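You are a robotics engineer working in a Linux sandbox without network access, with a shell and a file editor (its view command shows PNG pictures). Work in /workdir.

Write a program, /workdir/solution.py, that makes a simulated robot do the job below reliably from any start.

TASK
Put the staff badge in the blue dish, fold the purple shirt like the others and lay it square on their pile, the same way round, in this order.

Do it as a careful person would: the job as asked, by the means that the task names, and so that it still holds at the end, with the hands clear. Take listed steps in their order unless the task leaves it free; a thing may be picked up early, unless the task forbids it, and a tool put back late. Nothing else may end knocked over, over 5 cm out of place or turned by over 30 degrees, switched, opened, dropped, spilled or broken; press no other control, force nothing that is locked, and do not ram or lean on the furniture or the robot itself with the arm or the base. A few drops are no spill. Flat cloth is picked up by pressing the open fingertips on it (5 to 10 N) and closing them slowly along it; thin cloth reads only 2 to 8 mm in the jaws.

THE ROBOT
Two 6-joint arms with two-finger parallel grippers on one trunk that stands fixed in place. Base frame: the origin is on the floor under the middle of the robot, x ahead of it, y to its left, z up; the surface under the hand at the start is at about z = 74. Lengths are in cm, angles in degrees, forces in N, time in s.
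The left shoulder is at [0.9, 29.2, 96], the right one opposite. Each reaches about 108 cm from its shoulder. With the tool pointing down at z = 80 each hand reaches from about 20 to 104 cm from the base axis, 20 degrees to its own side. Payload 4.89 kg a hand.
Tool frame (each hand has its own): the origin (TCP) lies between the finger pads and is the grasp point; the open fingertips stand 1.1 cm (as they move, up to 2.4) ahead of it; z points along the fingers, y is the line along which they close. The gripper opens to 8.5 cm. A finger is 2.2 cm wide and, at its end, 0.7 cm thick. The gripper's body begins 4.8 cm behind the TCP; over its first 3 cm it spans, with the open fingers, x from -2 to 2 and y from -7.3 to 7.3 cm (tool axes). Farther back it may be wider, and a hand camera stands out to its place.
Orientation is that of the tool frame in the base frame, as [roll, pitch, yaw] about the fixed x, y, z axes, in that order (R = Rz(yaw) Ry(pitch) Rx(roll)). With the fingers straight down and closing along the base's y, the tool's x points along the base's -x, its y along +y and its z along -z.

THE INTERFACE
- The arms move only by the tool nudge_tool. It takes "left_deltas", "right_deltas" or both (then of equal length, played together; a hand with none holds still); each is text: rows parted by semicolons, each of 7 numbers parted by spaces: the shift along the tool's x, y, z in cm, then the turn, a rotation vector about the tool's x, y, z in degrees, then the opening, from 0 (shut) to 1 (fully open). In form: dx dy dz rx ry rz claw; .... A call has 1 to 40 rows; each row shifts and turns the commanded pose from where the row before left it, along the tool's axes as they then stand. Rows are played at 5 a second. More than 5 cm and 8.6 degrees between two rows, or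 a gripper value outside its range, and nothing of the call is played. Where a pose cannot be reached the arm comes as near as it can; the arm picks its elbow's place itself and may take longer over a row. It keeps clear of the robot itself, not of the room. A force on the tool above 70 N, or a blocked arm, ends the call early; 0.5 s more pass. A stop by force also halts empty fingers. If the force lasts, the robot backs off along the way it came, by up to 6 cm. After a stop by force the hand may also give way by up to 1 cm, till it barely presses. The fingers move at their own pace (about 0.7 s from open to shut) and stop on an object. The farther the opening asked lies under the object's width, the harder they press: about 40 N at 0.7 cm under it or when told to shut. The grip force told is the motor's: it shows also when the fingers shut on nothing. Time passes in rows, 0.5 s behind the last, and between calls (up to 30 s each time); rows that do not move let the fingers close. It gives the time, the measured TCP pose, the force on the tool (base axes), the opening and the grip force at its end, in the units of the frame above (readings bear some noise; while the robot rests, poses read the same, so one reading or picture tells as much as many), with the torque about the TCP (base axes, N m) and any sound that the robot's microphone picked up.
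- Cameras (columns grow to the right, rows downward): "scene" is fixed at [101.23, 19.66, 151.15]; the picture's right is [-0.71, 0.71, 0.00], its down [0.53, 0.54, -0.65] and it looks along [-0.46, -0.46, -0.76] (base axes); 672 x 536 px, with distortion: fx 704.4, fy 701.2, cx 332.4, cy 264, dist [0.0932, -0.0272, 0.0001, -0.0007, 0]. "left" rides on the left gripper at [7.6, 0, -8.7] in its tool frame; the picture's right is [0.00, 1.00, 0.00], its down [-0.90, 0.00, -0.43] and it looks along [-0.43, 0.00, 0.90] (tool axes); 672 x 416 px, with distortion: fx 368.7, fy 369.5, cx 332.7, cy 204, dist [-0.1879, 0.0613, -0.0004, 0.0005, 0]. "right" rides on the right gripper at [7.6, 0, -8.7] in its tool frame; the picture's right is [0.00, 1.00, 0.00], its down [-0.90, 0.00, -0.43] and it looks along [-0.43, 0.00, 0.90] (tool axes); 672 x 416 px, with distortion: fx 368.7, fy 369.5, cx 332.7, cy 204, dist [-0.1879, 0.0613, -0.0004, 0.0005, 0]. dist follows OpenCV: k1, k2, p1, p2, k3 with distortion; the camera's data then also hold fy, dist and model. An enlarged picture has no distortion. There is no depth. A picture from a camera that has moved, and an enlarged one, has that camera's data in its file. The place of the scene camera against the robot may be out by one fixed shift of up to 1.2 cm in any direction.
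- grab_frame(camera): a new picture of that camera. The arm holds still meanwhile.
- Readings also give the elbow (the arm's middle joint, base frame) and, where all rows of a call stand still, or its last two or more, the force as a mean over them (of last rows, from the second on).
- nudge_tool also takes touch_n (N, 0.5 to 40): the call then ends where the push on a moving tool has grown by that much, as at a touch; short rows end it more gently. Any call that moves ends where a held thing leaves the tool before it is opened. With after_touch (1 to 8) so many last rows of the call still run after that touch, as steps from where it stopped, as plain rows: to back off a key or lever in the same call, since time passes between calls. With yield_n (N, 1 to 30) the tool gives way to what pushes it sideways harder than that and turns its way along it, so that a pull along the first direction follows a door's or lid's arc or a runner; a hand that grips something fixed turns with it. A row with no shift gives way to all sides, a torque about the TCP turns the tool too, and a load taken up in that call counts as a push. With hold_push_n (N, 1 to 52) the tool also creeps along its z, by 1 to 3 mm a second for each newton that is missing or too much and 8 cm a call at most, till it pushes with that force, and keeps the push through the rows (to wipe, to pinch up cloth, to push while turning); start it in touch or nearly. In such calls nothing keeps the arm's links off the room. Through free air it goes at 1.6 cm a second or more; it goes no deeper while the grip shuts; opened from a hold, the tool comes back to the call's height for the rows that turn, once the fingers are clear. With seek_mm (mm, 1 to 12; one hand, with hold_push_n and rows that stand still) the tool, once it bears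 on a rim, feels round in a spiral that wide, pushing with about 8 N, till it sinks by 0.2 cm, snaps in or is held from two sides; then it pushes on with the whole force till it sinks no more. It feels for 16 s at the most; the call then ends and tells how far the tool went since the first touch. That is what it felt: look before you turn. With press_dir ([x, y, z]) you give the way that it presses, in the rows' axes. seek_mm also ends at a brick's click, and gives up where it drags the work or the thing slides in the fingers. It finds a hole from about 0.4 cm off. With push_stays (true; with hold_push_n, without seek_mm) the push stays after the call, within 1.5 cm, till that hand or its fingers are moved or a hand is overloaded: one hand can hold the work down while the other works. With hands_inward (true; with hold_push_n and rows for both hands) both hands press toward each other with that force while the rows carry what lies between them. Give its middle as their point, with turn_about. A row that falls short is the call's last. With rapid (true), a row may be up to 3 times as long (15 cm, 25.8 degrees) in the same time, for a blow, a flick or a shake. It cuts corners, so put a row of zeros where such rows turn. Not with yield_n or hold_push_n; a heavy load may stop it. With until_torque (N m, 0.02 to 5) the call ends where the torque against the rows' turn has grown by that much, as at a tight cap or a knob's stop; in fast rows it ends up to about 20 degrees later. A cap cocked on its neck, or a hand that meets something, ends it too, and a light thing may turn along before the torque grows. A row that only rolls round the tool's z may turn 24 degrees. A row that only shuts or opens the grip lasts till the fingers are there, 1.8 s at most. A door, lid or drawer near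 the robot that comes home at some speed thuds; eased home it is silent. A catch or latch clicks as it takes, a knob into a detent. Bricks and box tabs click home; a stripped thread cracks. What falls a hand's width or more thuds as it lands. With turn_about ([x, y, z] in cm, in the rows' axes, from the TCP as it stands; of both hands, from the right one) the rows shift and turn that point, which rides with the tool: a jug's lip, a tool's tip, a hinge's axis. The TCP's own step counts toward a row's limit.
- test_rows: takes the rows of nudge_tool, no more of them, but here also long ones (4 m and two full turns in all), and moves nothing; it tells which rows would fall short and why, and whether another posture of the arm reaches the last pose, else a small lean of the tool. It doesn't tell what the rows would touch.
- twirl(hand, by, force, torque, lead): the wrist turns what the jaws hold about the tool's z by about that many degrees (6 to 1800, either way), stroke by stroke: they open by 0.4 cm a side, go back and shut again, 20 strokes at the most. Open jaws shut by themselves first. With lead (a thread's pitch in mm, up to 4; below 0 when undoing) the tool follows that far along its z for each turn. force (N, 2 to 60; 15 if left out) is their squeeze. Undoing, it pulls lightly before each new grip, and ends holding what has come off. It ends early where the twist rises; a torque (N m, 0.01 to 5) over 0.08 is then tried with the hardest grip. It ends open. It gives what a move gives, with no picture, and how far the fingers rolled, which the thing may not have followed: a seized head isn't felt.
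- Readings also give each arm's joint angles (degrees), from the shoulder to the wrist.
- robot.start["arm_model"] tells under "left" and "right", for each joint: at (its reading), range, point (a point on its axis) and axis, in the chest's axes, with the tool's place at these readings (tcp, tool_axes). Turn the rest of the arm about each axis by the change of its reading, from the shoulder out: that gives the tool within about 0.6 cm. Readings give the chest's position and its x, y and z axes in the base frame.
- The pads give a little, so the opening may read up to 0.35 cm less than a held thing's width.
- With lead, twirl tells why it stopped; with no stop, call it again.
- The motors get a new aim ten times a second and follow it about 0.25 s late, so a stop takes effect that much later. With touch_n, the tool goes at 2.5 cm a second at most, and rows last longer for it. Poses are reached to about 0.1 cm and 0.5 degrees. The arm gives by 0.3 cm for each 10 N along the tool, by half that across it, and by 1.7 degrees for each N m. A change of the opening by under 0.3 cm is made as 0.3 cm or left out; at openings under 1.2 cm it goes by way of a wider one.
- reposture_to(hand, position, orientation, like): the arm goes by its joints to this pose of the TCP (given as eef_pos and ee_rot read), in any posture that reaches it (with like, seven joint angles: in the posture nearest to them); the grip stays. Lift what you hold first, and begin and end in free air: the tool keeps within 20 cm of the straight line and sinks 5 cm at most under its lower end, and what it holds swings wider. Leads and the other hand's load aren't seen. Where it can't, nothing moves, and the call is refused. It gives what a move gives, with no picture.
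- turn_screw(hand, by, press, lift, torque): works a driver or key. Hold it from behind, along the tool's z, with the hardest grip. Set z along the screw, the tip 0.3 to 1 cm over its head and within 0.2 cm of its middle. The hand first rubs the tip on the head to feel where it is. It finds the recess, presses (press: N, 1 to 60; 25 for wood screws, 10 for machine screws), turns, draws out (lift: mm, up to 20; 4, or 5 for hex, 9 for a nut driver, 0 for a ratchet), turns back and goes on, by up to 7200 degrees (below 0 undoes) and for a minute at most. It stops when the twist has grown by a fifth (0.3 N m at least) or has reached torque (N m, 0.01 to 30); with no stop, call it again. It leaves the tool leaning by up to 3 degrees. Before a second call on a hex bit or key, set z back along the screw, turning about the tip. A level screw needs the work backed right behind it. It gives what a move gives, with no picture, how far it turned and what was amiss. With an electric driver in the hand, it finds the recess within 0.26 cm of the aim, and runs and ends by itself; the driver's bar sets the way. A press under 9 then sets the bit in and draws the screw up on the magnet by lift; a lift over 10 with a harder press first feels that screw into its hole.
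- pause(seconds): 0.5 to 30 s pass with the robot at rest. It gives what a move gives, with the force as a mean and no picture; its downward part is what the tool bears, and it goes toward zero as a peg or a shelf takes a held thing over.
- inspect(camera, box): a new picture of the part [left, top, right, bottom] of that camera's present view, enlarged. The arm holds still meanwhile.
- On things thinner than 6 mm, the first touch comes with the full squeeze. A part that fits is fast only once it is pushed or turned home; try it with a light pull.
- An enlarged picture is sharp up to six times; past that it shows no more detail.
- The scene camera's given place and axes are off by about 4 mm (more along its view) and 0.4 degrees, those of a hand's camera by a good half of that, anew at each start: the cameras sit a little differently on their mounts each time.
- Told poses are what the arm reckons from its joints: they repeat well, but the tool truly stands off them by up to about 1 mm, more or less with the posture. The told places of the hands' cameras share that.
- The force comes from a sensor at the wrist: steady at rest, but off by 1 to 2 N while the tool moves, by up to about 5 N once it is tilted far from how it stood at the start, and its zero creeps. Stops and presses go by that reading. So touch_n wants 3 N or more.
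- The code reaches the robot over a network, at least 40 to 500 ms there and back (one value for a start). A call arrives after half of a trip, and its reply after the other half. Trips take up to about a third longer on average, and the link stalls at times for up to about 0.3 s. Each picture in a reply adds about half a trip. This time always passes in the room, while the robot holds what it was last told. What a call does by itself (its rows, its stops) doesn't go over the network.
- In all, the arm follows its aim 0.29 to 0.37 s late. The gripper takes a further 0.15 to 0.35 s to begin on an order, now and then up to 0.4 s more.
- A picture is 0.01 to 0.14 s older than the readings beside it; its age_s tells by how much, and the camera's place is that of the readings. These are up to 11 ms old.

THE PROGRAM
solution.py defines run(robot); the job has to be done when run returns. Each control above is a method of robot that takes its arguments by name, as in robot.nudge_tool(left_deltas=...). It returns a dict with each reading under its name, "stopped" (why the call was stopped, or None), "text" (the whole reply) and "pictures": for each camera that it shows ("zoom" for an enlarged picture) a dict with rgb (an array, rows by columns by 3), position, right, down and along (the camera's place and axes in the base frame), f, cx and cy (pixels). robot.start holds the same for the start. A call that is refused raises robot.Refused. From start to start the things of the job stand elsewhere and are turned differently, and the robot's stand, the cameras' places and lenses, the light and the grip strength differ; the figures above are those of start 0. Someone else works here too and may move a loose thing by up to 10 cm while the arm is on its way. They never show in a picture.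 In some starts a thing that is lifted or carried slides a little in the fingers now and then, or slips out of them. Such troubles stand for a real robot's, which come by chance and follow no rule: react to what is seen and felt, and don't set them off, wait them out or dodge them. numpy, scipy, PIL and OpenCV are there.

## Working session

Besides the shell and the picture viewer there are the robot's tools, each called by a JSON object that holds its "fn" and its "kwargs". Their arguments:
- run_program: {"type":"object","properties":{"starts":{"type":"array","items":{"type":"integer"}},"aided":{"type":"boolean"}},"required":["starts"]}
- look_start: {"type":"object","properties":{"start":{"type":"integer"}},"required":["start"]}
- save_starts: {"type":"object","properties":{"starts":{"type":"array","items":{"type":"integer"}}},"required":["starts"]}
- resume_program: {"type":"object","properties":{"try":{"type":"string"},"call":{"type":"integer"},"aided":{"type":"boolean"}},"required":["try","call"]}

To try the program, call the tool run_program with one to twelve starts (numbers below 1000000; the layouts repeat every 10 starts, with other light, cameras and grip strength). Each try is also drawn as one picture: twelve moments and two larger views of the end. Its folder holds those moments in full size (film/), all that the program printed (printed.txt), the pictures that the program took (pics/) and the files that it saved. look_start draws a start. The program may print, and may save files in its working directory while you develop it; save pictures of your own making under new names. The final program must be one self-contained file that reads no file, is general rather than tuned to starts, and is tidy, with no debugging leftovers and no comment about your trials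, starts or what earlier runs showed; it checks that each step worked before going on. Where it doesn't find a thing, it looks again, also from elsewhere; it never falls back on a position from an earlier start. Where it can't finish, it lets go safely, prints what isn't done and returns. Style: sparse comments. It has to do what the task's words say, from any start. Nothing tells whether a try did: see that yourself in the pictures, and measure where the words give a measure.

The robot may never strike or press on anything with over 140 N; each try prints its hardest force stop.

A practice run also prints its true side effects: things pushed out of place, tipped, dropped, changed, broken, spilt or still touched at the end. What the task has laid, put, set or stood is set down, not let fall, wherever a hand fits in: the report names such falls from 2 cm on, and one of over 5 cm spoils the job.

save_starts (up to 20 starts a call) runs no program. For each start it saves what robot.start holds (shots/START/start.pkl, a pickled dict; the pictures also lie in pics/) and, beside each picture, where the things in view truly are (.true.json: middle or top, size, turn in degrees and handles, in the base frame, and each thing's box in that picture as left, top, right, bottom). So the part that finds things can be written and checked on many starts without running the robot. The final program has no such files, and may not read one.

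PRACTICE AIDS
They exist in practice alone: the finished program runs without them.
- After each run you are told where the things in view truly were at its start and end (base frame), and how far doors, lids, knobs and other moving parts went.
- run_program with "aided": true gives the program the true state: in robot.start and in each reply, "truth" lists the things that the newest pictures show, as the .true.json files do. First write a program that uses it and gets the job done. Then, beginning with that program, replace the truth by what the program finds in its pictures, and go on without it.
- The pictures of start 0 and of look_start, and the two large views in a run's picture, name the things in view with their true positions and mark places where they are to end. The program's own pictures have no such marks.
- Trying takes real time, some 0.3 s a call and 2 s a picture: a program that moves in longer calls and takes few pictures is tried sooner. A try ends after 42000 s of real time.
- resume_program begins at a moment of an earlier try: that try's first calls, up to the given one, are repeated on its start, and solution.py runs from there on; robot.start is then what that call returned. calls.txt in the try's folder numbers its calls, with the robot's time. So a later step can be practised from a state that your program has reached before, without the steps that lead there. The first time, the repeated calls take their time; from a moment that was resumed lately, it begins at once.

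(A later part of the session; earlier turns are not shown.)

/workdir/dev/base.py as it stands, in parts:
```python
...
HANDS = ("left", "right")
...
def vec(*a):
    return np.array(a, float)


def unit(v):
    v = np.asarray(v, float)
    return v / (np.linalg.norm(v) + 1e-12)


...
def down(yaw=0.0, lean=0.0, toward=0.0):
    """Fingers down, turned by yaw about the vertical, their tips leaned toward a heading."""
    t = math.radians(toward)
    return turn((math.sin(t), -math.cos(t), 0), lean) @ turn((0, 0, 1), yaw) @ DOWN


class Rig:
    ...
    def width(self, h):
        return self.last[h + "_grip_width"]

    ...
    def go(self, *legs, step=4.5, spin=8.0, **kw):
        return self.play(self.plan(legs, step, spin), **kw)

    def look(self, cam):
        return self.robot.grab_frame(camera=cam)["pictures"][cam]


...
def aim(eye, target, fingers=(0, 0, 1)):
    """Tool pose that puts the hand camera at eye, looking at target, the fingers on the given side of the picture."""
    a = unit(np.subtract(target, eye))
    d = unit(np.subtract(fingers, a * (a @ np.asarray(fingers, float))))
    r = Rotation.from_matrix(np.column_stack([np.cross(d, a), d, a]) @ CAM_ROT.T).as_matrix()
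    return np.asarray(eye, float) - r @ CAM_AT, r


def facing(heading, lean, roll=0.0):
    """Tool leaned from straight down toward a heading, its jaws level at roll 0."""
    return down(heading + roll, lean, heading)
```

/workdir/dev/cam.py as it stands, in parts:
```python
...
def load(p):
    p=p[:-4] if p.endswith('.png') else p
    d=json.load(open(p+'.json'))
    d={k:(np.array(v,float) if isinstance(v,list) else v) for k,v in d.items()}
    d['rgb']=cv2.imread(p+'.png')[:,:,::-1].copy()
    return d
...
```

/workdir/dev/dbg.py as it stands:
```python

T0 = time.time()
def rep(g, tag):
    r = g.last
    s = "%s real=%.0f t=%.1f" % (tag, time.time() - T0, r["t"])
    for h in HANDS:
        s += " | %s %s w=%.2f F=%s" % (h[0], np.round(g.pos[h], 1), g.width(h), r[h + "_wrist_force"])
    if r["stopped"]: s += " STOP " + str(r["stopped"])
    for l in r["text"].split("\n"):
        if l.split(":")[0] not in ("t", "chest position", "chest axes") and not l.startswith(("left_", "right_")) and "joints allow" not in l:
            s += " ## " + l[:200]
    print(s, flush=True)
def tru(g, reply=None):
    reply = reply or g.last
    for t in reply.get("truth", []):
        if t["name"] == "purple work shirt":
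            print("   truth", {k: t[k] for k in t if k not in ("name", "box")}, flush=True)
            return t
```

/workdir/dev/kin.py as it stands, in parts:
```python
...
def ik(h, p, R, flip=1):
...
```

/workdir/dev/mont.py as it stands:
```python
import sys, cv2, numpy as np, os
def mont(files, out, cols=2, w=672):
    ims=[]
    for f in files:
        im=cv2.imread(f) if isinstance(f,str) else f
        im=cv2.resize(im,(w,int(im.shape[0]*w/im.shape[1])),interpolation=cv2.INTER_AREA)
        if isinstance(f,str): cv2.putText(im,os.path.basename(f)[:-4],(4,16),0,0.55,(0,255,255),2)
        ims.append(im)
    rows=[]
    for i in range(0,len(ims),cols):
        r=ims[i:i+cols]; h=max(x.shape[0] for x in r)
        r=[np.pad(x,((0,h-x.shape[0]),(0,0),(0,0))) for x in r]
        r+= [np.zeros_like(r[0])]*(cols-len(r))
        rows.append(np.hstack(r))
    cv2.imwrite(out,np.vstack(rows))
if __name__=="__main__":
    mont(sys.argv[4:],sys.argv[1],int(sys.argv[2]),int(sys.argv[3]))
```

```bash
cd /workdir; cat > dev/e3.py <<'EOF'
SIDE = {"left": 1, "right": -1}
OTHER = {"left": "right", "right": "left"}

def ext(w):
    return 2.4 - 5.7 * (1 - math.sqrt(1 - (max(0, w / 2 - 0.62) / 5.7) ** 2))

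def hang_pose(h, dh=0):
    s = SIDE[h]
    return vec(66, s * 10 + 3, 171), facing(-s * (20 + dh), 90)

def view_pose(h, z=124):
    s = SIDE[h]
    tg = vec(66, -s * 10 + 3, z); eye = vec(35, s * 23 + 3, z)
    return aim(eye, tg, np.cross(unit(tg - eye), (0, 0, 1)) * s)

def pinch(g, h, xy, mode, yaw=0):
    g.go({h: (vec(*xy, 88), down(yaw), 4.5 / 8.5), "left": view_pose("left")}); rep(g, "above")
    g.look(h)
    g.go({h: (vec(*xy, 77.5),)}, step=4); rep(g, "near")
    if mode == 0:
        g.go({h: (vec(*xy, 75),)}, step=0.5, touch_n=4); rep(g, "touch")
        g.go({h: (g.pos[h] + vec(0.1, 0, 0), None, 0.0), "n": 6}, hold_push_n=7); rep(g, "shut")
    elif mode == 1:
        g.go({h: (vec(*xy, 74 + ext(4.5) - 0.05),), "n": 2}, {"n": 1}); rep(g, "touch")
        g.go({h: (g.pos[h] + vec(0, 0, 0.2), None, 0.0), "n": 5}, {"n": 2}); rep(g, "shut")
    g.look(h)

def views(g, h):
    v = OTHER[h]
    t = tru(g, g.robot.grab_frame(camera=v))
    g.go({h: hang_pose(h, 50)}); rep(g, "turn")
    t = tru(g, g.robot.grab_frame(camera=v))
    g.go({h: hang_pose(h, -20)}); rep(g, "turn")
    t = tru(g, g.robot.grab_frame(camera=v))
    return t

def air(g, h, p):
    r = facing(-SIDE[h] * 35, 60)
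    p = vec(*p) + vec(0, 0, 2.5)
    g.go({h: (p - r[:, 2] * 10, r, 1.0)}); rep(g, "pre")
    tru(g, g.robot.grab_frame(camera=h))
    g.go({h: (p + r[:, 2] * 0.7,)}, step=4); rep(g, "in")
    tru(g, g.robot.grab_frame(camera=h))
    g.go({h: (g.pos[h] + vec(0, 0, 0.1), None, 0.0)}, {"n": 4}); rep(g, "shut")
    g.look(h)

def swap(g, h):
    v = OTHER[h]
    s = SIDE[h]
    g.go({h: (vec(50, s * 22, 135), facing(-s * 25, 75)), v: (vec(50, -s * 22, 135), facing(s * 25, 75))},
         {h: hang_pose(h), v: (vec(52, -s * 12, 108), facing(s * 25, 45))}); rep(g, "swap")
    g.go({v: (g.pos[v] + vec(-1, 0, 1), None, 1.0)}, {"n": 2}, {v: view_pose(v)}); rep(g, "let go")

def run(robot):
    g = Rig(robot)
    k = {101: 0, 113: 1, 115: 2, 106: 3}[int(robot.start["pictures"]["scene"]["position"][0])]
    if k == 2:
        pinch(g, "right", (92, -11), 1)
    elif k == 3:
        pinch(g, "right", (75, -22.5), 0, 90)
    else:
        pinch(g, "right", (77, -9.5), k)
    g.go({"right": (g.pos["right"] + vec(-5, 0, 35), facing(20, 30))}, {"right": hang_pose("right")}); rep(g, "hang")
    t = views(g, "right")
    if k == 3 or g.width("right") < 0.05:
        return
    c = np.array(t["own_corners"])
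    if k == 1:
        air(g, "left", c[2:][np.argmin(c[2:, 2])])
        g.go({"left": (vec(75, 35, 138), facing(-10, 50)), "right": (vec(75, -35, 138), facing(-10, 50))}); rep(g, "spread")
        tru(g, robot.grab_frame(camera="scene")); g.look("left"); g.look("right")
        g.go({"left": (vec(75, 42, 138),), "right": (vec(75, -38, 138),)}, step=1.5, touch_n=6); rep(g, "spread")
        tru(g, robot.grab_frame(camera="scene")); g.look("left"); g.look("right")
        return
    air(g, "left", c[np.argmin(c[:2 if k == 0 else 4, 2])])
    swap(g, "left")
    views(g, "left")
EOF
cat dev/base.py dev/dbg.py dev/e3.py > solution.py; cd dev; python3 -c "
from kin import *
exec(open('e3.py').read())
for h in HANDS:
  print(h,[ik(h,*hang_pose(h,d)) for d in (-20,0,50)]); print(ik(h,*view_pose(h)))
"
```

```text
left [{'q': array([ 22.1,  18.8,  32. , 140.8, 112.1,   0. ]), 'spare': 3.2, 'w1z': np.float64(161.0)}, {'q': array([ 10.8,  12.3,  40.9, 143.2,  80.8,   0. ]), 'spare': 5.1, 'w1z': np.float64(161.0)}, {'q': array([ -8. ,  37.8,   0. , 127.8,  12. ,  -0. ]), 'spare': -0.5, 'w1z': np.float64(161.0)}]
{'q': array([ 16.4, -23.3, 145.8, 212.4,  85.1, -90. ]), 'spare': 57.5, 'w1z': np.float64(114.0)}
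right [{'q': array([ 28.8,  29.1,  15.6, 134.7, 118.8,   0. ]), 'spare': 0.8, 'w1z': np.float64(161.0)}, {'q': array([ 18.7,  18.3,  32.7, 141. ,  88.7,   0. ]), 'spare': 3.3, 'w1z': np.float64(161.0)}, {'q': array([ -1.3,  38.4,   0. , 128.4,  18.7,  -0. ]), 'spare': -1.2, 'w1z': np.float64(161.0)}]
{'q': array([ 32.6, -11.9, 138.9, 217. , 101.3, -90. ]), 'spare': 52.8, 'w1z': np.float64(114.0)}
```

```bash
cd /workdir; sed -i 's/hang_pose(h, 50)/hang_pose(h, 32)/; s/vec(66, s \* 10 + 3, 171)/vec(64, s * 10 + 3, 170)/' dev/e3.py; cat dev/base.py dev/dbg.py dev/e3.py > solution.py; cd dev; python3 -c "
from kin import *
exec(open('e3.py').read())
for h in HANDS:
  print(h,[ik(h,*hang_pose(h,d))['spare'] for d in (-20,0,32)])
"
```

```text
left [4.9, 6.9, 5.1]
right [2.4, 5.1, 4.1]
```

{"fn": "run_program", "kwargs": {"starts": [0,1,5,10], "aided": true}}

```text
start 0: the program ran to its end; ended at 48 s after 25 calls; force stops 0; side effects: ws tee is still touched; picture: runs/005_start0/film.png
truly, at the start (base frame, cm): staff badge middle [69.8, -3.2, 74.8], turned -46.0 degrees; dish top [75.6, -47.1, 74.4], turned -110.0 degrees; purple work shirt middle [84.8, -19.8, 77.7], its own corners (two of the hem, then the upper outer ends) [[75.0, -23.8, 74.2], [84.3, -16.5, 74.3], [75.7, -8.5, 74.1], [80.0, -25.5, 74.1]], the middle of its top edge [95.5, -9.6, 74.2], 14% lying open; blue dish middle [75.6, -47.1, 75.2], turned -110.0 degrees; folded purple shirt middle [79.7, 28.9, 76.9], turned -89.0 degrees; folded purple shirt middle [81.5, 28.2, 74.9], turned -91.0 degrees
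truly, at the end (base frame, cm): staff badge middle [69.8, -3.2, 74.8], turned -46.0 degrees; dish top [75.6, -47.1, 74.4], turned -110.0 degrees; purple work shirt middle [67.4, 12.3, 131.8], its own corners (two of the hem, then the upper outer ends) [[67.1, 13.0, 168.6], [64.0, 18.0, 134.4], [69.6, 7.8, 99.6], [62.2, 16.9, 120.2]], the middle of its top edge [64.8, 12.0, 106.3], 6% lying open
own_corners': [[58.7, -8.8, 98.2], [74.0, -10.2, 119.7], [66.6, -6.8, 168.0], [75.2, -9.5, 105.9]], 'lies_open': 0.07, 'neck': [62.5, -0.5, 138.4]}
pre real=873 t=30.1 | l [ 51.5  -3.8 105.7] w=8.51 F=[2.3, -0.1, 0.6] | r [ 64.  -7. 170.] w=0.53 F=[1.2, -2.7, -2.0]
   truth {'centre': [68.0, -7.7, 132.9], 'corners': [[58.4, 0.5, 145.7], [59.2, -10.0, 99.8], [70.8, -15.4, 108.0], [75.8, -4.8, 111.7]], 'top_z': 172.5, 'own_corners': [[59.6, -9.7, 98.2], [74.6, -8.7, 119.8], [66.5, -6.8, 168.0], [75.8, -7.6, 105.9]], 'lies_open': 0.07, 'neck': [61.7, -0.7, 138.6]}
in real=911 t=31.7 | l [ 59.2  -9.2 100.2] w=8.51 F=[2.2, 0.6, 0.1] | r [ 64.  -7. 170.] w=0.53 F=[1.3, -2.9, -1.7]
   truth {'centre': [68.1, -7.7, 132.9], 'corners': [[58.5, 0.5, 145.7], [59.6, -10.4, 99.8], [70.6, -15.4, 108.0], [76.0, -5.0, 111.8]], 'top_z': 172.5, 'own_corners': [[59.9, -10.2, 98.2], [74.7, -8.8, 119.8], [66.5, -6.8, 168.0], [75.8, -7.8, 106.0]], 'lies_open': 0.07, 'neck': [61.9, -0.7, 138.6]}
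shut real=971 t=34.4 | l [ 59.2  -9.1 100.4] w=0.31 F=[1.6, -0.1, 0.3] | r [ 64.  -7. 170.] w=0.53 F=[1.4, -2.7, -1.5]
swap real=1095 t=39.4 | l [ 64.1  12.8 170. ] w=0.28 F=[2.3, 0.0, -2.0] | r [ 52.1 -12.2 108.1] w=0.53 F=[1.0, -0.4, 1.4]
let go real=1177 t=43.4 | l [ 64.2  12.8 170. ] w=0.28 F=[3.1, -0.4, -0.7] | r [ 40.3  -9.8 124. ] w=8.51 F=[2.2, -2.1, -0.2]
   truth {'centre': [67.2, 10.7, 132.2], 'corners': [[71.4, 19.7, 134.4], [59.9, 13.5, 109.1], [62.3, 3.2, 101.1], [76.8, 5.6, 129.3]], 'top_z': 173.1, 'own_corners': [[66.9, 11.8, 168.6], [67.1, 17.4, 134.7], [66.7, 5.6, 100.0], [65.4, 17.0, 120.5]], 'lies_open': 0.06, 'neck': [65.2, 11.6, 106.7]}
turn real=1221 t=45.2 | l [ 64.   13.  170.1] w=0.28 F=[1.6, -1.0, -0.5] | r [ 40.3  -9.8 123.9] w=8.51 F=[2.6, -2.7, -0.4]
   truth {'centre': [65.0, 9.8, 132.1], 'corners': [[59.4, 15.9, 109.2], [55.8, 6.1, 101.2], [71.4, 1.2, 129.0], [73.0, 16.0, 134.3]], 'top_z': 173.1, 'own_corners': [[65.8, 10.7, 168.6], [68.2, 15.8, 134.6], [60.8, 5.6, 100.0], [66.4, 16.3, 120.5]], 'lies_open': 0.06, 'neck': [63.0, 11.5, 106.7]}
turn real=1273 t=47.6 | l [ 64.   13.1 169.9] w=0.28 F=[2.6, 0.6, -1.0] | r [ 40.3  -9.8 123.9] w=8.51 F=[2.3, -3.3, -0.5]
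   truth {'centre': [67.4, 12.4, 131.8], 'corners': [[66.8, 22.2, 134.1], [59.2, 11.6, 108.8], [67.3, 3.2, 100.7], [78.1, 12.6, 128.8]], 'top_z': 172.9, 'own_corners': [[67.1, 13.0, 168.6], [64.1, 18.2, 134.4], [69.7, 7.6, 99.6], [62.4, 17.1, 120.2]], 'lies_open': 0.06, 'neck': [64.9, 12.0, 106.3]}

start 1: the program ran to its end; ended at 39 s after 26 calls; force stops 0; side effects: ws tee is still touched; picture: runs/005_start1/film.png
truly, at the start (base frame, cm): staff badge middle [70.0, 4.0, 74.8], turned -5.0 degrees; dish top [75.1, -51.5, 74.4], turned -85.0 degrees; purple work shirt middle [84.8, -19.8, 77.7], its own corners (two of the hem, then the upper outer ends) [[75.0, -23.8, 74.2], [84.3, -16.5, 74.3], [75.7, -8.5, 74.1], [80.0, -25.5, 74.1]], the middle of its top edge [95.5, -9.6, 74.2], 14% lying open; blue dish middle [75.1, -51.5, 75.2], turned -85.0 degrees; folded purple shirt middle [79.7, 28.9, 76.9], turned -89.0 degrees; folded purple shirt middle [81.5, 28.2, 74.9], turned -91.0 degrees
truly, at the end (base frame, cm): staff badge middle [70.0, 4.0, 74.8], turned -5.0 degrees; dish top [75.1, -51.5, 74.4], turned -85.0 degrees; purple work shirt middle [77.4, -0.8, 123.7], its own corners (two of the hem, then the upper outer ends) [[77.1, 20.9, 89.9], [76.2, -23.5, 90.7], [75.9, -35.2, 134.9], [76.6, 36.3, 136.4]], the middle of its top edge [74.0, 1.2, 132.8], 12% lying open
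.  169.9] w=0.40 F=[0.5, -5.1, -1.0]
   truth {'centre': [68.0, -8.5, 134.0], 'corners': [[65.8, 5.0, 147.0], [58.8, -5.6, 117.2], [68.7, -17.8, 111.3], [76.6, -10.1, 105.6]], 'top_z': 172.6, 'own_corners': [[60.7, -13.2, 99.5], [71.7, -5.6, 120.5], [66.6, -6.8, 168.1], [75.4, -8.2, 107.3]], 'lies_open': 0.08, 'neck': [64.1, 1.5, 140.2]}
pre real=865 t=28.9 | l [ 68.3  -3.3 114.9] w=8.51 F=[-0.2, 0.8, -0.3] | r [ 64.1  -7.  170. ] w=0.40 F=[0.5, -4.1, -1.9]
   truth {'centre': [68.5, -8.2, 134.1], 'corners': [[64.4, 4.7, 147.0], [61.0, -10.9, 102.2], [70.2, -16.7, 111.2], [77.2, -8.1, 105.7]], 'top_z': 172.7, 'own_corners': [[62.5, -14.1, 99.3], [71.9, -4.4, 120.6], [66.6, -6.8, 168.2], [75.9, -6.3, 107.4]], 'lies_open': 0.07, 'neck': [62.9, 0.9, 140.3]}
in real=904 t=30.4 | l [ 75.9  -8.6 109.4] w=8.51 F=[0.0, 0.8, -0.3] | r [ 64.1  -7.  170. ] w=0.40 F=[0.9, -3.7, -1.2]
   truth {'centre': [70.4, -9.4, 134.1], 'corners': [[63.9, 3.8, 146.8], [62.0, -3.5, 132.9], [72.9, -18.2, 111.5], [79.4, -9.0, 106.0]], 'top_z': 172.7, 'own_corners': [[67.2, -14.8, 98.8], [74.1, -6.0, 120.8], [66.6, -6.9, 168.2], [78.2, -7.2, 107.7]], 'lies_open': 0.07, 'neck': [63.5, 0.0, 140.0]}
shut real=970 t=33.0 | l [ 75.9  -8.6 109.6] w=0.24 F=[-0.2, 0.7, -0.1] | r [ 64.1  -7.  170. ] w=0.40 F=[0.6, -3.6, -1.3]
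spread real=1062 t=36.3 | l [ 75.1  34.8 138.2] w=0.24 F=[-0.1, -6.5, -3.0] | r [ 75.1 -34.8 138. ] w=0.40 F=[0.8, 4.3, -0.6]
   truth {'centre': [77.4, -1.4, 123.0], 'corners': [[80.1, 35.0, 134.6], [74.6, 35.0, 139.4], [75.3, -34.9, 136.4], [78.1, -36.5, 135.6]], 'top_z': 141.6, 'own_corners': [[77.1, 20.0, 88.7], [73.1, -23.4, 90.2], [76.0, -34.8, 135.0], [76.6, 34.6, 136.4]], 'lies_open': 0.13, 'neck': [74.0, 0.5, 131.8]}
spread real=1116 t=38.5 | l [ 75.1  36.5 138.2] w=0.24 F=[0.1, -10.1, -2.6] | r [ 75.1 -35.2 137.9] w=0.40 F=[0.9, 7.8, -0.1] STOP stopped in row 3 (left hand): the force on the tool changed by as much as was asked; the commanded pose now lies on the row's line, as far along as the tool got ## stopped in row 3 (left hand): the force on the tool changed by as much as was asked; the commanded pose now lies on the row's line, as far along as the tool got
   truth {'centre': [77.4, -0.8, 123.8], 'corners': [[80.1, 36.0, 134.6], [74.5, 36.7, 139.4], [75.2, -35.3, 136.4], [78.1, -36.9, 135.6]], 'top_z': 141.8, 'own_corners': [[77.2, 20.9, 90.0], [75.7, -23.5, 90.8], [75.9, -35.2, 134.9], [76.6, 36.3, 136.4]], 'lies_open': 0.12, 'neck': [74.2, 1.2, 132.8]}

start 5: the program crashed; ended at 18 s after 5 calls; force stops 0; side effects: ws tee is still touched; picture: runs/005_start5/film.png
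truly, at the start (base frame, cm): staff badge middle [69.8, -4.0, 74.8], turned -6.0 degrees; dish top [84.7, -45.4, 74.4], turned -66.0 degrees; purple work shirt middle [84.8, -19.8, 77.7], its own corners (two of the hem, then the upper outer ends) [[75.0, -23.8, 74.2], [84.3, -16.5, 74.3], [75.7, -8.5, 74.1], [80.0, -25.5, 74.1]], the middle of its top edge [95.5, -9.6, 74.2], 14% lying open; folded purple shirt middle [79.7, 28.9, 76.9], turned -89.0 degrees; folded purple shirt middle [81.5, 28.2, 74.9], turned -91.0 degrees; blue dish middle [84.7, -45.4, 75.2], turned -66.0 degrees
truly, at the end (base frame, cm): staff badge middle [69.8, -4.0, 74.8], turned -6.0 degrees; purple work shirt middle [85.1, -18.7, 77.2], its own corners (two of the hem, then the upper outer ends) [[75.0, -23.9, 74.2], [84.1, -16.2, 74.2], [75.6, -8.1, 74.1], [80.1, -25.4, 74.1]], the middle of its top edge [95.2, -9.0, 74.1], 14% lying open; blue dish middle [84.7, -45.4, 75.2], turned -66.0 degrees; folded purple shirt middle [81.5, 28.2, 74.9], turned -91.0 degrees; folded purple shirt middle [79.7, 28.9, 76.9], turned -89.0 degrees
above real=8 t=4.3 | l [ 40.3  15.7 124. ] w=8.52 F=[-3.0, 3.3, 7.0] | r [ 91.7 -11.   88. ] w=4.52 F=[-0.4, 0.2, 0.2]
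near real=42 t=6.1 | l [ 40.3  15.8 124. ] w=8.52 F=[-3.0, 3.2, 7.6] | r [ 92.2 -11.   77.7] w=4.56 F=[0.6, 0.4, 3.5]
touch real=160 t=8.3 | l [ 40.3  15.8 124. ] w=8.52 F=[-3.4, 3.3, 8.2] | r [ 92.1 -11.2  76.4] w=4.88 F=[0.4, -3.0, 9.8]
Traceback (most recent call last):
  File "solution.py", line 192, in run
    pinch(g, "right", (92, -11), 1)
    ~~~~~^^^^^^^^^^^^^^^^^^^^^^^^^^
  File "solution.py", line 159, in pinch
    g.go({h: (g.pos[h] + vec(0, 0, 0.2), None, 0.0), "n": 5}, {"n": 2}); rep(g, "shut")
    ~~~~^^^^^^^^^^^^^^^^^^^^^^^^^^^^^^^^^^^^^^^^^^^^^^^^^^^^^^^^^^^^^^^
  File "solution.py", line 96, in go
    return self.play(self.plan(legs, step, spin), **kw)
           ~~~~~~~~~^^^^^^^^^^^^^^^^^^^^^^^^^^^^^^^^^^^
  File "solution.py", line 87, in play
    reply = self.robot.nudge_tool(**{h + "_deltas": self.rows(h, v) for h, v in part.items()}, **kw)
Refused: the controller broke the call off; the robot may have moved

start 10: the program ran to its end; ended at 22 s after 12 calls; force stops 0; side effects: ws tee is still touched; picture: runs/005_start10/film.png
truly, at the start (base frame, cm): staff badge middle [69.8, -3.2, 74.8], turned -46.0 degrees; dish top [75.6, -47.1, 74.4], turned -110.0 degrees; purple work shirt middle [84.8, -19.8, 77.7], its own corners (two of the hem, then the upper outer ends) [[75.0, -23.8, 74.2], [84.3, -16.5, 74.3], [75.7, -8.5, 74.1], [80.0, -25.5, 74.1]], the middle of its top edge [95.5, -9.6, 74.2], 14% lying open; blue dish middle [75.6, -47.1, 75.2], turned -110.0 degrees
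truly, at the end (base frame, cm): staff badge middle [69.8, -3.2, 74.8], turned -46.0 degrees; dish top [75.6, -47.1, 74.4], turned -110.0 degrees; purple work shirt middle [67.4, -7.3, 126.3], its own corners (two of the hem, then the upper outer ends) [[68.2, -4.7, 162.6], [78.1, -3.9, 134.4], [76.0, -13.2, 99.1], [64.4, -2.2, 114.7]], the middle of its top edge [59.2, -7.5, 104.5], 10% lying open
above real=10 t=5.1 | l [ 40.3  15.8 124. ] w=8.53 F=[0.7, 2.3, -3.1] | r [ 75.  -22.5  88.1] w=4.45 F=[-0.1, 0.0, 0.0]
near real=41 t=6.8 | l [ 40.3  15.8 124. ] w=8.53 F=[0.5, 2.2, -2.8] | r [ 75.1 -22.5  77.7] w=4.45 F=[-0.7, -0.6, 7.2]
touch real=89 t=8.0 | l [ 40.3  15.8 124. ] w=8.53 F=[0.0, 2.0, -2.7] | r [ 75.2 -22.5  77.7] w=4.49 F=[0.1, -0.8, 5.8] STOP stopped in row 3 (right hand): the force on the tool changed by as much as was asked; the commanded pose now lies on the row's line, as far along as the tool got ## stopped in row 3 (right hand): the force on the tool changed by as much as was asked; the commanded pose now lies on the row's line, as far along as the tool got
shut real=243 t=11.0 | l [ 40.3  15.8 124. ] w=8.53 F=[0.3, 2.2, -2.7] | r [ 75.2 -22.5  77.7] w=0.24 F=[-0.6, 0.4, 5.4]
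hang real=492 t=16.9 | l [ 40.3  15.8 124. ] w=8.53 F=[0.1, 1.7, -2.0] | r [ 64.7  -7.1 169.9] w=0.24 F=[1.4, -1.2, -0.4]
   truth {'centre': [67.4, -5.2, 126.3], 'corners': [[56.1, 0.0, 115.5], [61.1, -13.9, 100.9], [77.6, -14.2, 100.0], [77.7, 1.0, 130.9]], 'top_z': 171.4, 'own_corners': [[68.4, -3.4, 162.7], [78.0, -2.1, 134.2], [76.1, -9.4, 98.7], [64.3, -0.2, 114.8]], 'lies_open': 0.1, 'neck': [58.8, -5.7, 104.5]}
turn real=542 t=19.0 | l [ 40.3  15.8 124. ] w=8.53 F=[0.1, 1.6, -2.1] | r [ 64.   -7.  170.1] w=0.20 F=[2.5, -1.0, -0.1]
   truth {'centre': [65.7, -4.2, 126.4], 'corners': [[70.3, 7.0, 130.7], [54.0, -6.2, 115.6], [65.8, -15.0, 101.1], [79.5, -5.8, 100.3]], 'top_z': 171.5, 'own_corners': [[65.2, -2.1, 162.7], [72.1, 5.0, 134.4], [75.8, -2.5, 99.0], [59.9, -2.0, 114.9]], 'lies_open': 0.1, 'neck': [59.2, -9.6, 104.6]}
turn real=621 t=21.5 | l [ 40.3  15.8 124. ] w=8.53 F=[0.1, 2.0, -2.6] | r [ 64.1  -7.1 170. ] w=0.20 F=[1.0, -1.4, -0.3]
   truth {'centre': [67.7, -7.6, 126.3], 'corners': [[57.0, -2.9, 115.3], [61.7, -17.0, 101.2], [78.2, -17.7, 100.6], [77.8, -0.9, 130.5]], 'top_z': 171.4, 'own_corners': [[68.2, -4.7, 162.6], [78.0, -3.4, 134.3], [77.2, -12.9, 99.1], [64.3, -2.7, 114.6]], 'lies_open': 0.11, 'neck': [59.6, -8.5, 104.4]}
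```

```bash
cd /workdir; ls -la --time-style=full-iso runs/005*/ | grep -E "printed|film.png|solution|runs"; for i in 0 1; do grep -v truth runs/005_start$i/printed.txt | cut -c1-150 | head -12; done; cat > dev/up.py <<'EOF'
import sys,glob,cv2,numpy as np
from cam import load
from mont import mont
def upright(p):
    d=load(p); im=d['rgb'][:,:,::-1].copy()
    zr,zd=d['right'][2],d['down'][2]
    if abs(d['along'][2])>0.8 or 'scene' in p: k=0
    elif abs(zr)>abs(zd): k=1 if zr>0 else 3
    else: k=2 if zd>0 else 0
    im=np.ascontiguousarray(np.rot90(im,k))
    cv2.putText(im,p.split('/')[-3][4:]+'/'+p.split('/')[-1][:-4],(4,16),0,0.55,(0,255,255),2)
    return im
if __name__=="__main__":
    mont([upright(p) for p in sys.argv[4:]],sys.argv[1],int(sys.argv[2]),int(sys.argv[3]))
EOF
ls runs/005_start{0,1,10}/pics/*.png | xargs -n1 basename | tr '\n' ' '
```

```text
runs/005_start0/:
-rw-r--r-- 1 agent agent 1049577 1970-01-01 00:00:00.000000000 +0000 film.png
-rw-r--r-- 1 agent agent    4420 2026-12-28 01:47:21.170755946 +0000 printed.txt
-rw-r--r-- 1 agent agent    8174 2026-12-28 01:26:02.655739515 +0000 solution.py
runs/005_start1/:
-rw-r--r-- 1 agent agent 960235 1970-01-01 00:00:00.000000000 +0000 film.png
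-rw-r--r-- 1 agent agent   3907 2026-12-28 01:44:42.174749239 +0000 printed.txt
-rw-r--r-- 1 agent agent   8174 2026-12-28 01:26:02.834303932 +0000 solution.py
runs/005_start10/:
-rw-r--r-- 1 agent agent 939458 1970-01-01 00:00:00.000000000 +0000 film.png
-rw-r--r-- 1 agent agent   2085 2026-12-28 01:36:30.074728484 +0000 printed.txt
-rw-r--r-- 1 agent agent   8174 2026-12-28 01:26:02.142691578 +0000 solution.py
runs/005_start5/:
-rw-r--r-- 1 agent agent 858268 1970-01-01 00:00:00.000000000 +0000 film.png
-rw-r--r-- 1 agent agent   1473 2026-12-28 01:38:24.160273050 +0000 printed.txt
-rw-r--r-- 1 agent agent   8174 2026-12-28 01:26:02.421446977 +0000 solution.py
above real=12 t=4.9 | l [ 40.4  15.8 124. ] w=8.51 F=[2.9, -0.4, 0.9] | r [76.9 -9.4 88. ] w=4.40 F=[-0.3, -0.5, -0.6]
near real=35 t=6.5 | l [ 40.4  15.7 124. ] w=8.51 F=[2.7, -0.6, 0.8] | r [77.1 -9.6 77.5] w=4.40 F=[0.7, 0.4, -0.1]
touch real=85 t=8.1 | l [ 40.4  15.7 124. ] w=8.51 F=[2.9, -0.5, 0.7] | r [77.1 -9.5 76.6] w=4.45 F=[-0.1, -0.1, 1.3] STOP stopped in row 5 (right han
shut real=479 t=16.9 | l [ 40.3  15.7 124. ] w=8.51 F=[2.9, -0.4, 0.3] | r [77.2 -9.6 76.7] w=0.59 F=[-0.7, -0.8, 7.1]
hang real=661 t=22.3 | l [ 40.4  15.7 124. ] w=8.51 F=[3.2, -0.8, 0.4] | r [ 64.1  -6.8 169.8] w=0.53 F=[2.9, -2.9, -1.6]
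turn real=718 t=24.4 | l [ 40.4  15.7 124. ] w=8.51 F=[2.7, -0.8, 0.8] | r [ 64.  -7. 170.] w=0.53 F=[3.2, -2.9, -1.6]
turn real=782 t=26.8 | l [ 40.4  15.8 124. ] w=8.51 F=[3.2, -0.4, 0.5] | r [ 64.  -7. 170.] w=0.53 F=[1.2, -3.1, -1.8]
pre real=873 t=30.1 | l [ 51.5  -3.8 105.7] w=8.51 F=[2.3, -0.1, 0.6] | r [ 64.  -7. 170.] w=0.53 F=[1.2, -2.7, -2.0]
in real=911 t=31.7 | l [ 59.2  -9.2 100.2] w=8.51 F=[2.2, 0.6, 0.1] | r [ 64.  -7. 170.] w=0.53 F=[1.3, -2.9, -1.7]
shut real=971 t=34.4 | l [ 59.2  -9.1 100.4] w=0.31 F=[1.6, -0.1, 0.3] | r [ 64.  -7. 170.] w=0.53 F=[1.4, -2.7, -1.5]
swap real=1095 t=39.4 | l [ 64.1  12.8 170. ] w=0.28 F=[2.3, 0.0, -2.0] | r [ 52.1 -12.2 108.1] w=0.53 F=[1.0, -0.4, 1.4]
let go real=1177 t=43.4 | l [ 64.2  12.8 170. ] w=0.28 F=[3.1, -0.4, -0.7] | r [ 40.3  -9.8 124. ] w=8.51 F=[2.2, -2.1, -0.2]
above real=10 t=4.9 | l [ 40.4  15.7 124. ] w=8.51 F=[-0.1, 0.6, -1.5] | r [76.9 -9.4 88. ] w=4.44 F=[0.8, -1.2, 0.0]
near real=31 t=6.4 | l [ 40.4  15.7 124. ] w=8.51 F=[-0.1, 1.1, -1.2] | r [77.  -9.5 77.5] w=4.44 F=[0.1, -0.9, 0.1]
touch real=77 t=7.8 | l [ 40.4  15.7 124. ] w=8.51 F=[0.3, 1.3, -1.4] | r [77.  -9.5 76.5] w=4.49 F=[-1.4, -0.8, 6.9]
shut real=468 t=15.9 | l [ 40.4  15.7 124. ] w=8.51 F=[-0.1, 0.8, -1.1] | r [77.1 -9.6 76.7] w=0.68 F=[0.6, -1.4, 7.8]
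hang real=648 t=21.2 | l [ 40.4  15.8 124. ] w=8.51 F=[-0.1, 0.6, -1.2] | r [ 64.5  -7.3 169.6] w=0.40 F=[0.0, -3.7, -1.5]
turn real=705 t=23.2 | l [ 40.4  15.7 124. ] w=8.51 F=[-0.2, 0.5, -1.1] | r [ 63.8  -7.1 170.1] w=0.40 F=[-1.2, -2.2, -0.2]
turn real=769 t=25.5 | l [ 40.4  15.8 124. ] w=8.51 F=[0.0, 0.8, -1.6] | r [ 64.1  -7.  169.9] w=0.40 F=[0.5, -5.1, -1.0]
pre real=865 t=28.9 | l [ 68.3  -3.3 114.9] w=8.51 F=[-0.2, 0.8, -0.3] | r [ 64.1  -7.  170. ] w=0.40 F=[0.5, -4.1, -1.9]
in real=904 t=30.4 | l [ 75.9  -8.6 109.4] w=8.51 F=[0.0, 0.8, -0.3] | r [ 64.1  -7.  170. ] w=0.40 F=[0.9, -3.7, -1.2]
shut real=970 t=33.0 | l [ 75.9  -8.6 109.6] w=0.24 F=[-0.2, 0.7, -0.1] | r [ 64.1  -7.  170. ] w=0.40 F=[0.6, -3.6, -1.3]
spread real=1062 t=36.3 | l [ 75.1  34.8 138.2] w=0.24 F=[-0.1, -6.5, -3.0] | r [ 75.1 -34.8 138. ] w=0.40 F=[0.8, 4.3, -0.6]
spread real=1116 t=38.5 | l [ 75.1  36.5 138.2] w=0.24 F=[0.1, -10.1, -2.6] | r [ 75.1 -35.2 137.9] w=0.40 F=[0.9, 7.8, -0.1] STOP stopped in row 3 (l
000_left.png 000_right.png 000_scene.png 002_right.png 008_right.png 011_left.png 013_left.png 015_left.png 018_left.png 020_left.png 022_left.png 026_right.png 029_right.png 031_right.png 000_left.png 000_right.png 000_scene.png 002_right.png 008_right.png 011_left.png 013_left.png 015_left.png 018_left.png 020_left.png 022_left.png 025_scene.png 026_left.png 027_right.png 029_scene.png 030_left.png 031_right.png 000_left.png 000_right.png 000_scene.png 003_right.png 008_right.png 011_left.png 013_left.png 015_left.png 
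```

```bash
cd /workdir/dev; A=../runs/005_start0/pics; B=../runs/005_start1/pics; C=../runs/005_start10/pics; python3 up.py ../tmp/a.png 5 380 $A/011_left.png $A/013_left.png $A/015_left.png $B/011_left.png $B/015_left.png $A/026_right.png $A/029_right.png $A/031_right.png $C/011_left.png $C/015_left.png; python3 up.py ../tmp/b.png 3 560 $A/002_right.png $A/008_right.png $B/008_right.png $A/018_left.png $A/020_left.png $A/022_left.png $B/029_scene.png $B/030_left.png $B/031_right.png
```

```text
(no output)
```

View /workdir/tmp/a.png

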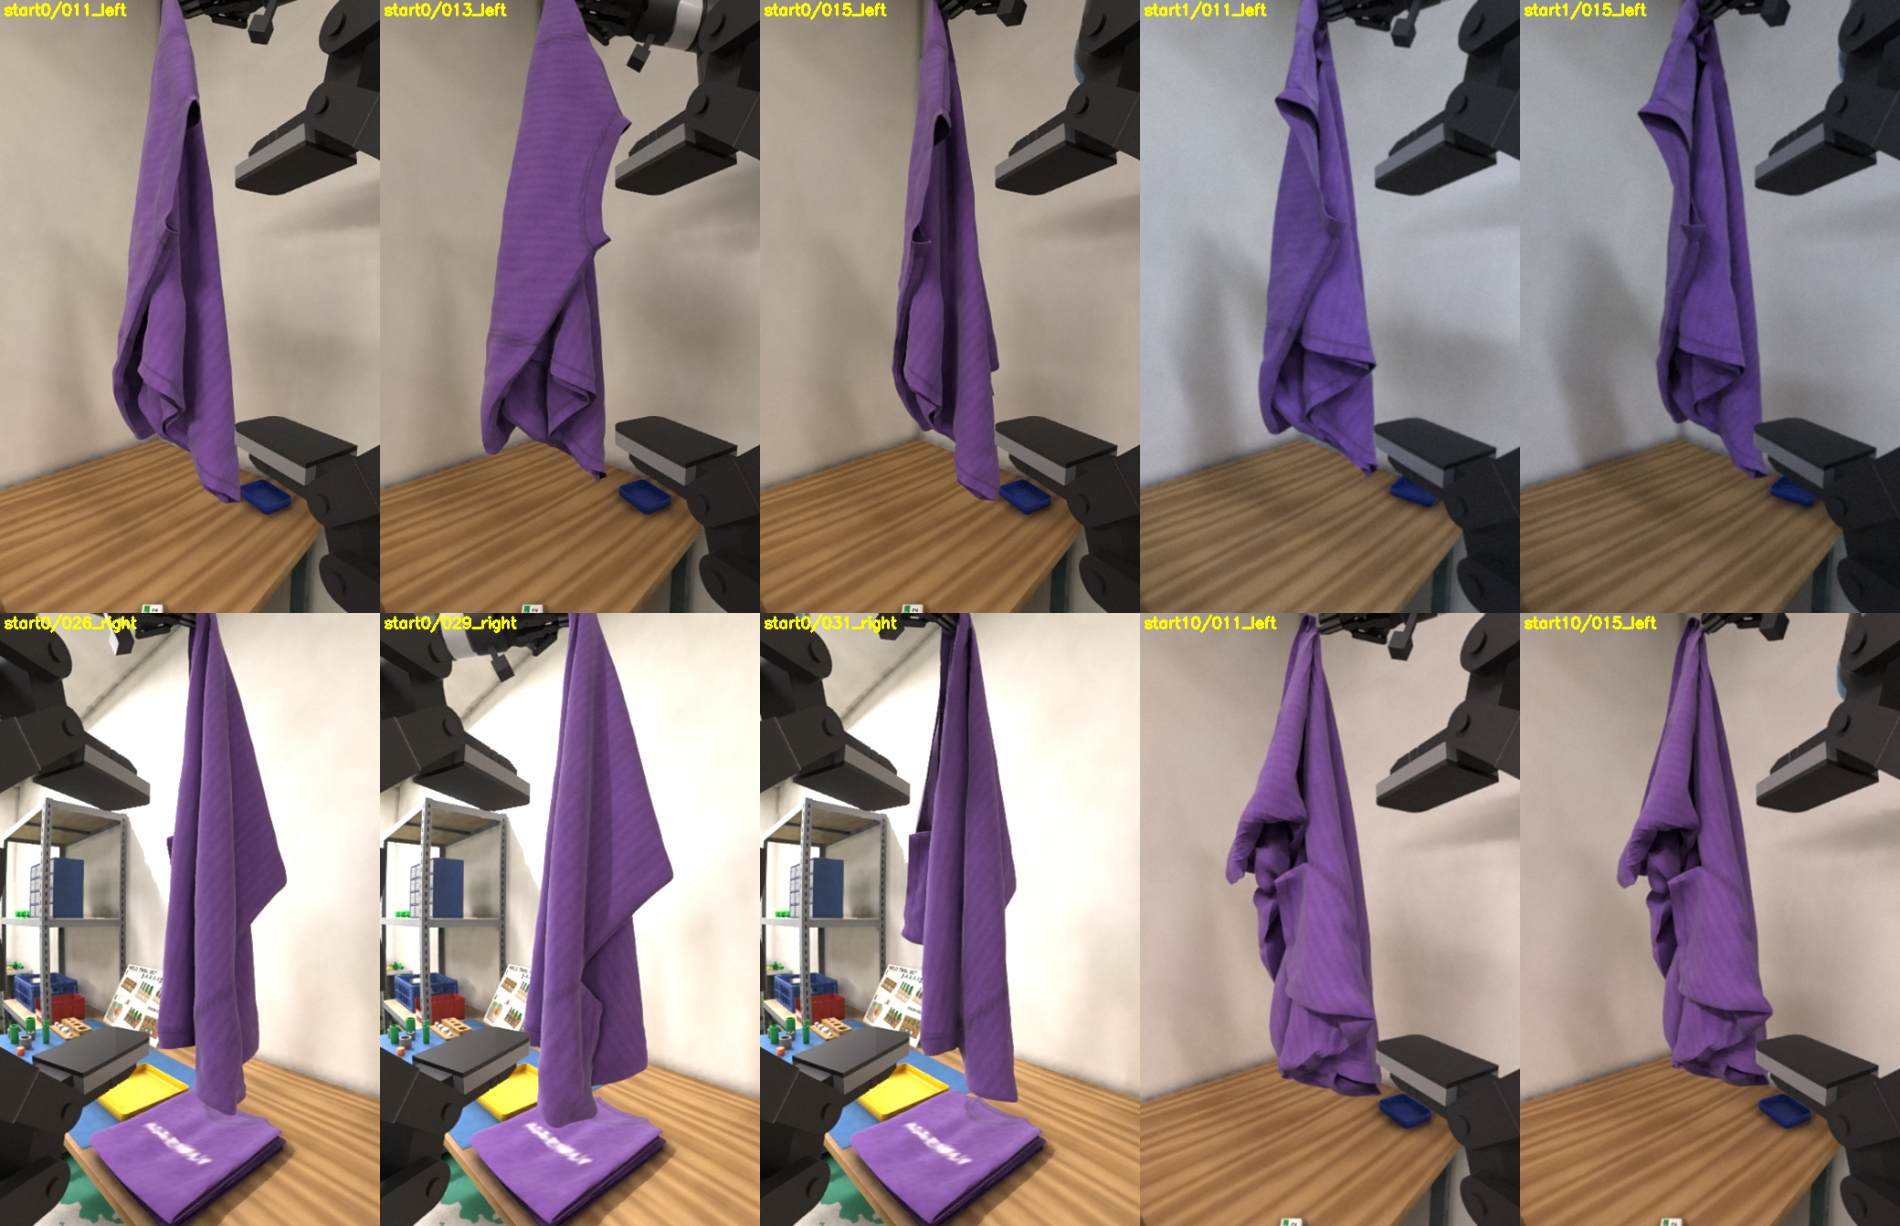

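View /workdir/tmp/b.png

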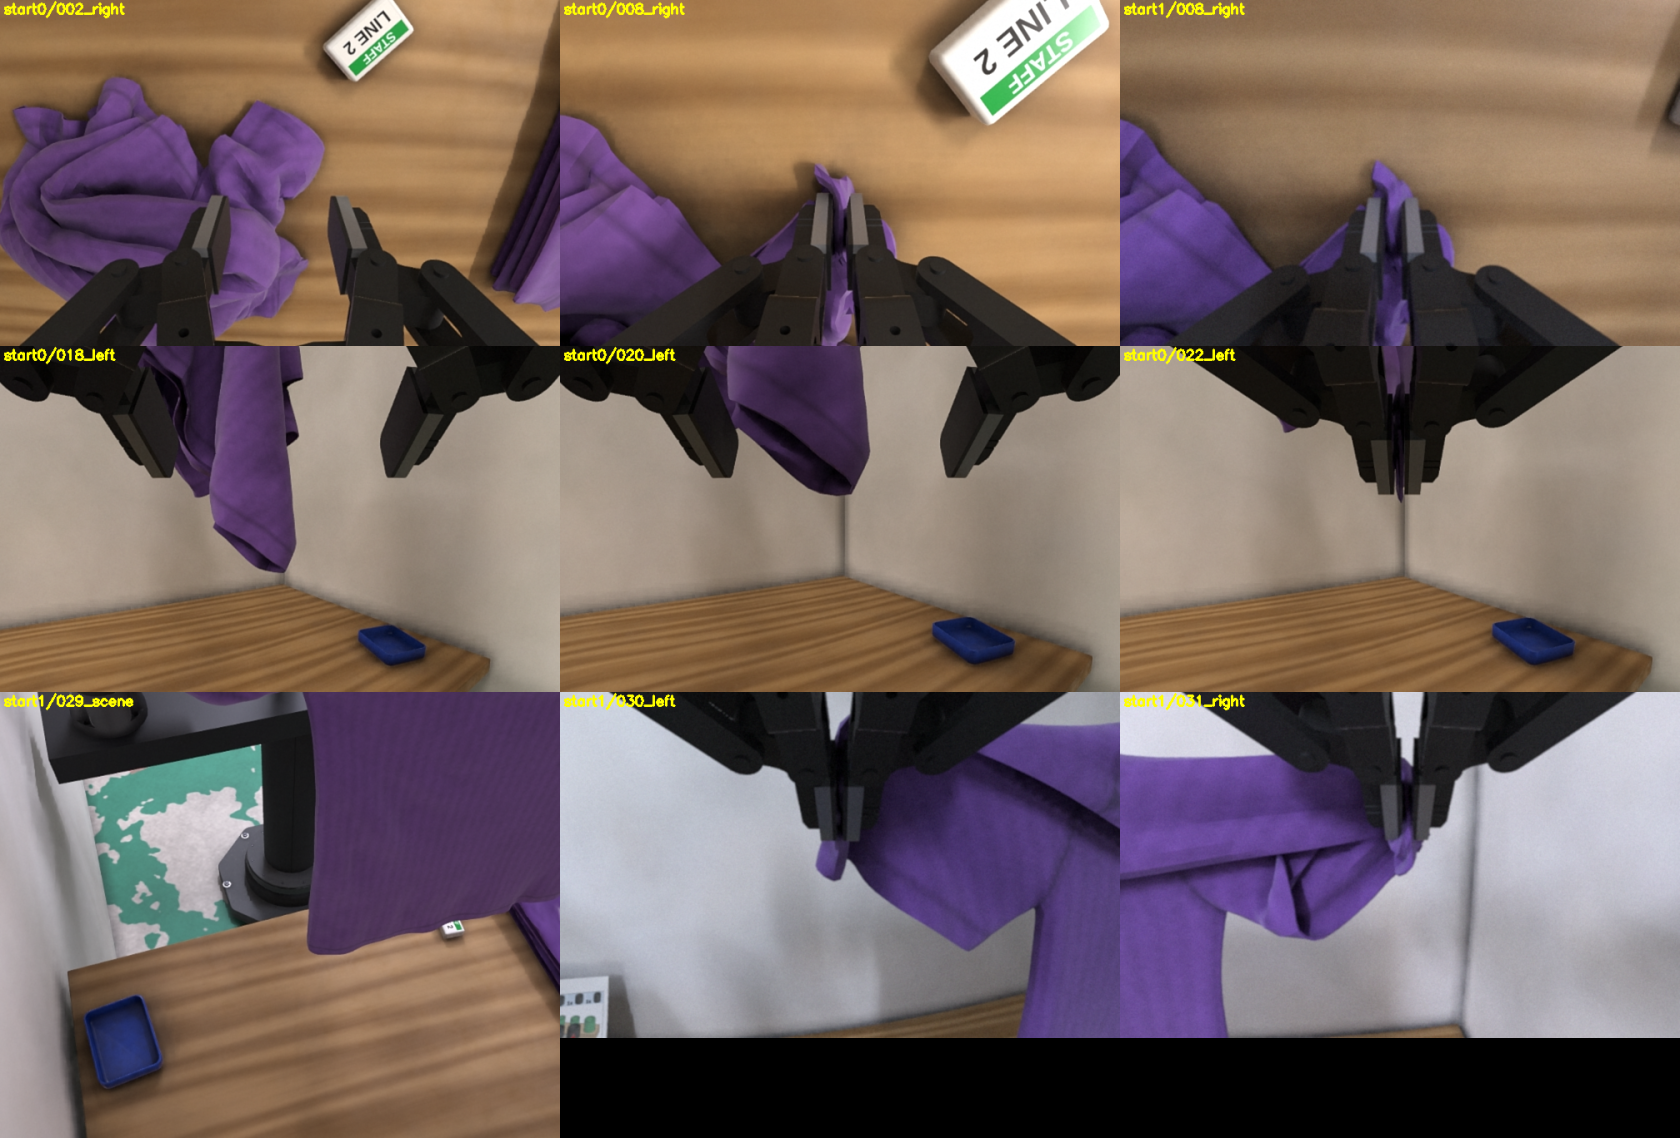

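```bash
cd /workdir/dev; python3 -c "
from up import *
a=upright('../runs/005_start0/pics/013_left.png')[0:340,90:330]
b=upright('../runs/004_start0/pics/009_left.png')[180:410,230:470]
c=cv2.imread('../runs/005_start1/film.png')[600:,:]
a=cv2.resize(a,None,fx=2.4,fy=2.4,interpolation=cv2.INTER_CUBIC); b=cv2.resize(b,None,fx=3,fy=3,interpolation=cv2.INTER_CUBIC)
top=np.zeros((816,1296,3),np.uint8); top[:,:576]=a; top[:690,576:]=b
cv2.imwrite('../tmp/a.png',np.vstack([top[:,:1280],c]))
"; sed -n 1,200p /workdir/runs/005_start1/calls.txt | tr '\n' ';'
```

```text
1 4.9 s nudge_tool;2 5.0 s grab_frame;3 6.4 s nudge_tool;4 7.8 s nudge_tool;5 15.9 s nudge_tool;6 16.0 s grab_frame;7 21.2 s nudge_tool;8 21.3 s grab_frame;9 23.2 s nudge_tool;10 23.2 s grab_frame;11 25.5 s nudge_tool;12 25.5 s grab_frame;13 28.9 s nudge_tool;14 29.0 s grab_frame;15 30.4 s nudge_tool;16 30.5 s grab_frame;17 33.0 s nudge_tool;18 33.1 s grab_frame;19 36.3 s nudge_tool;20 36.3 s grab_frame;21 36.5 s grab_frame;22 36.6 s grab_frame;23 38.5 s nudge_tool;24 38.5 s grab_frame;25 38.7 s grab_frame;26 38.8 s grab_frame;
```

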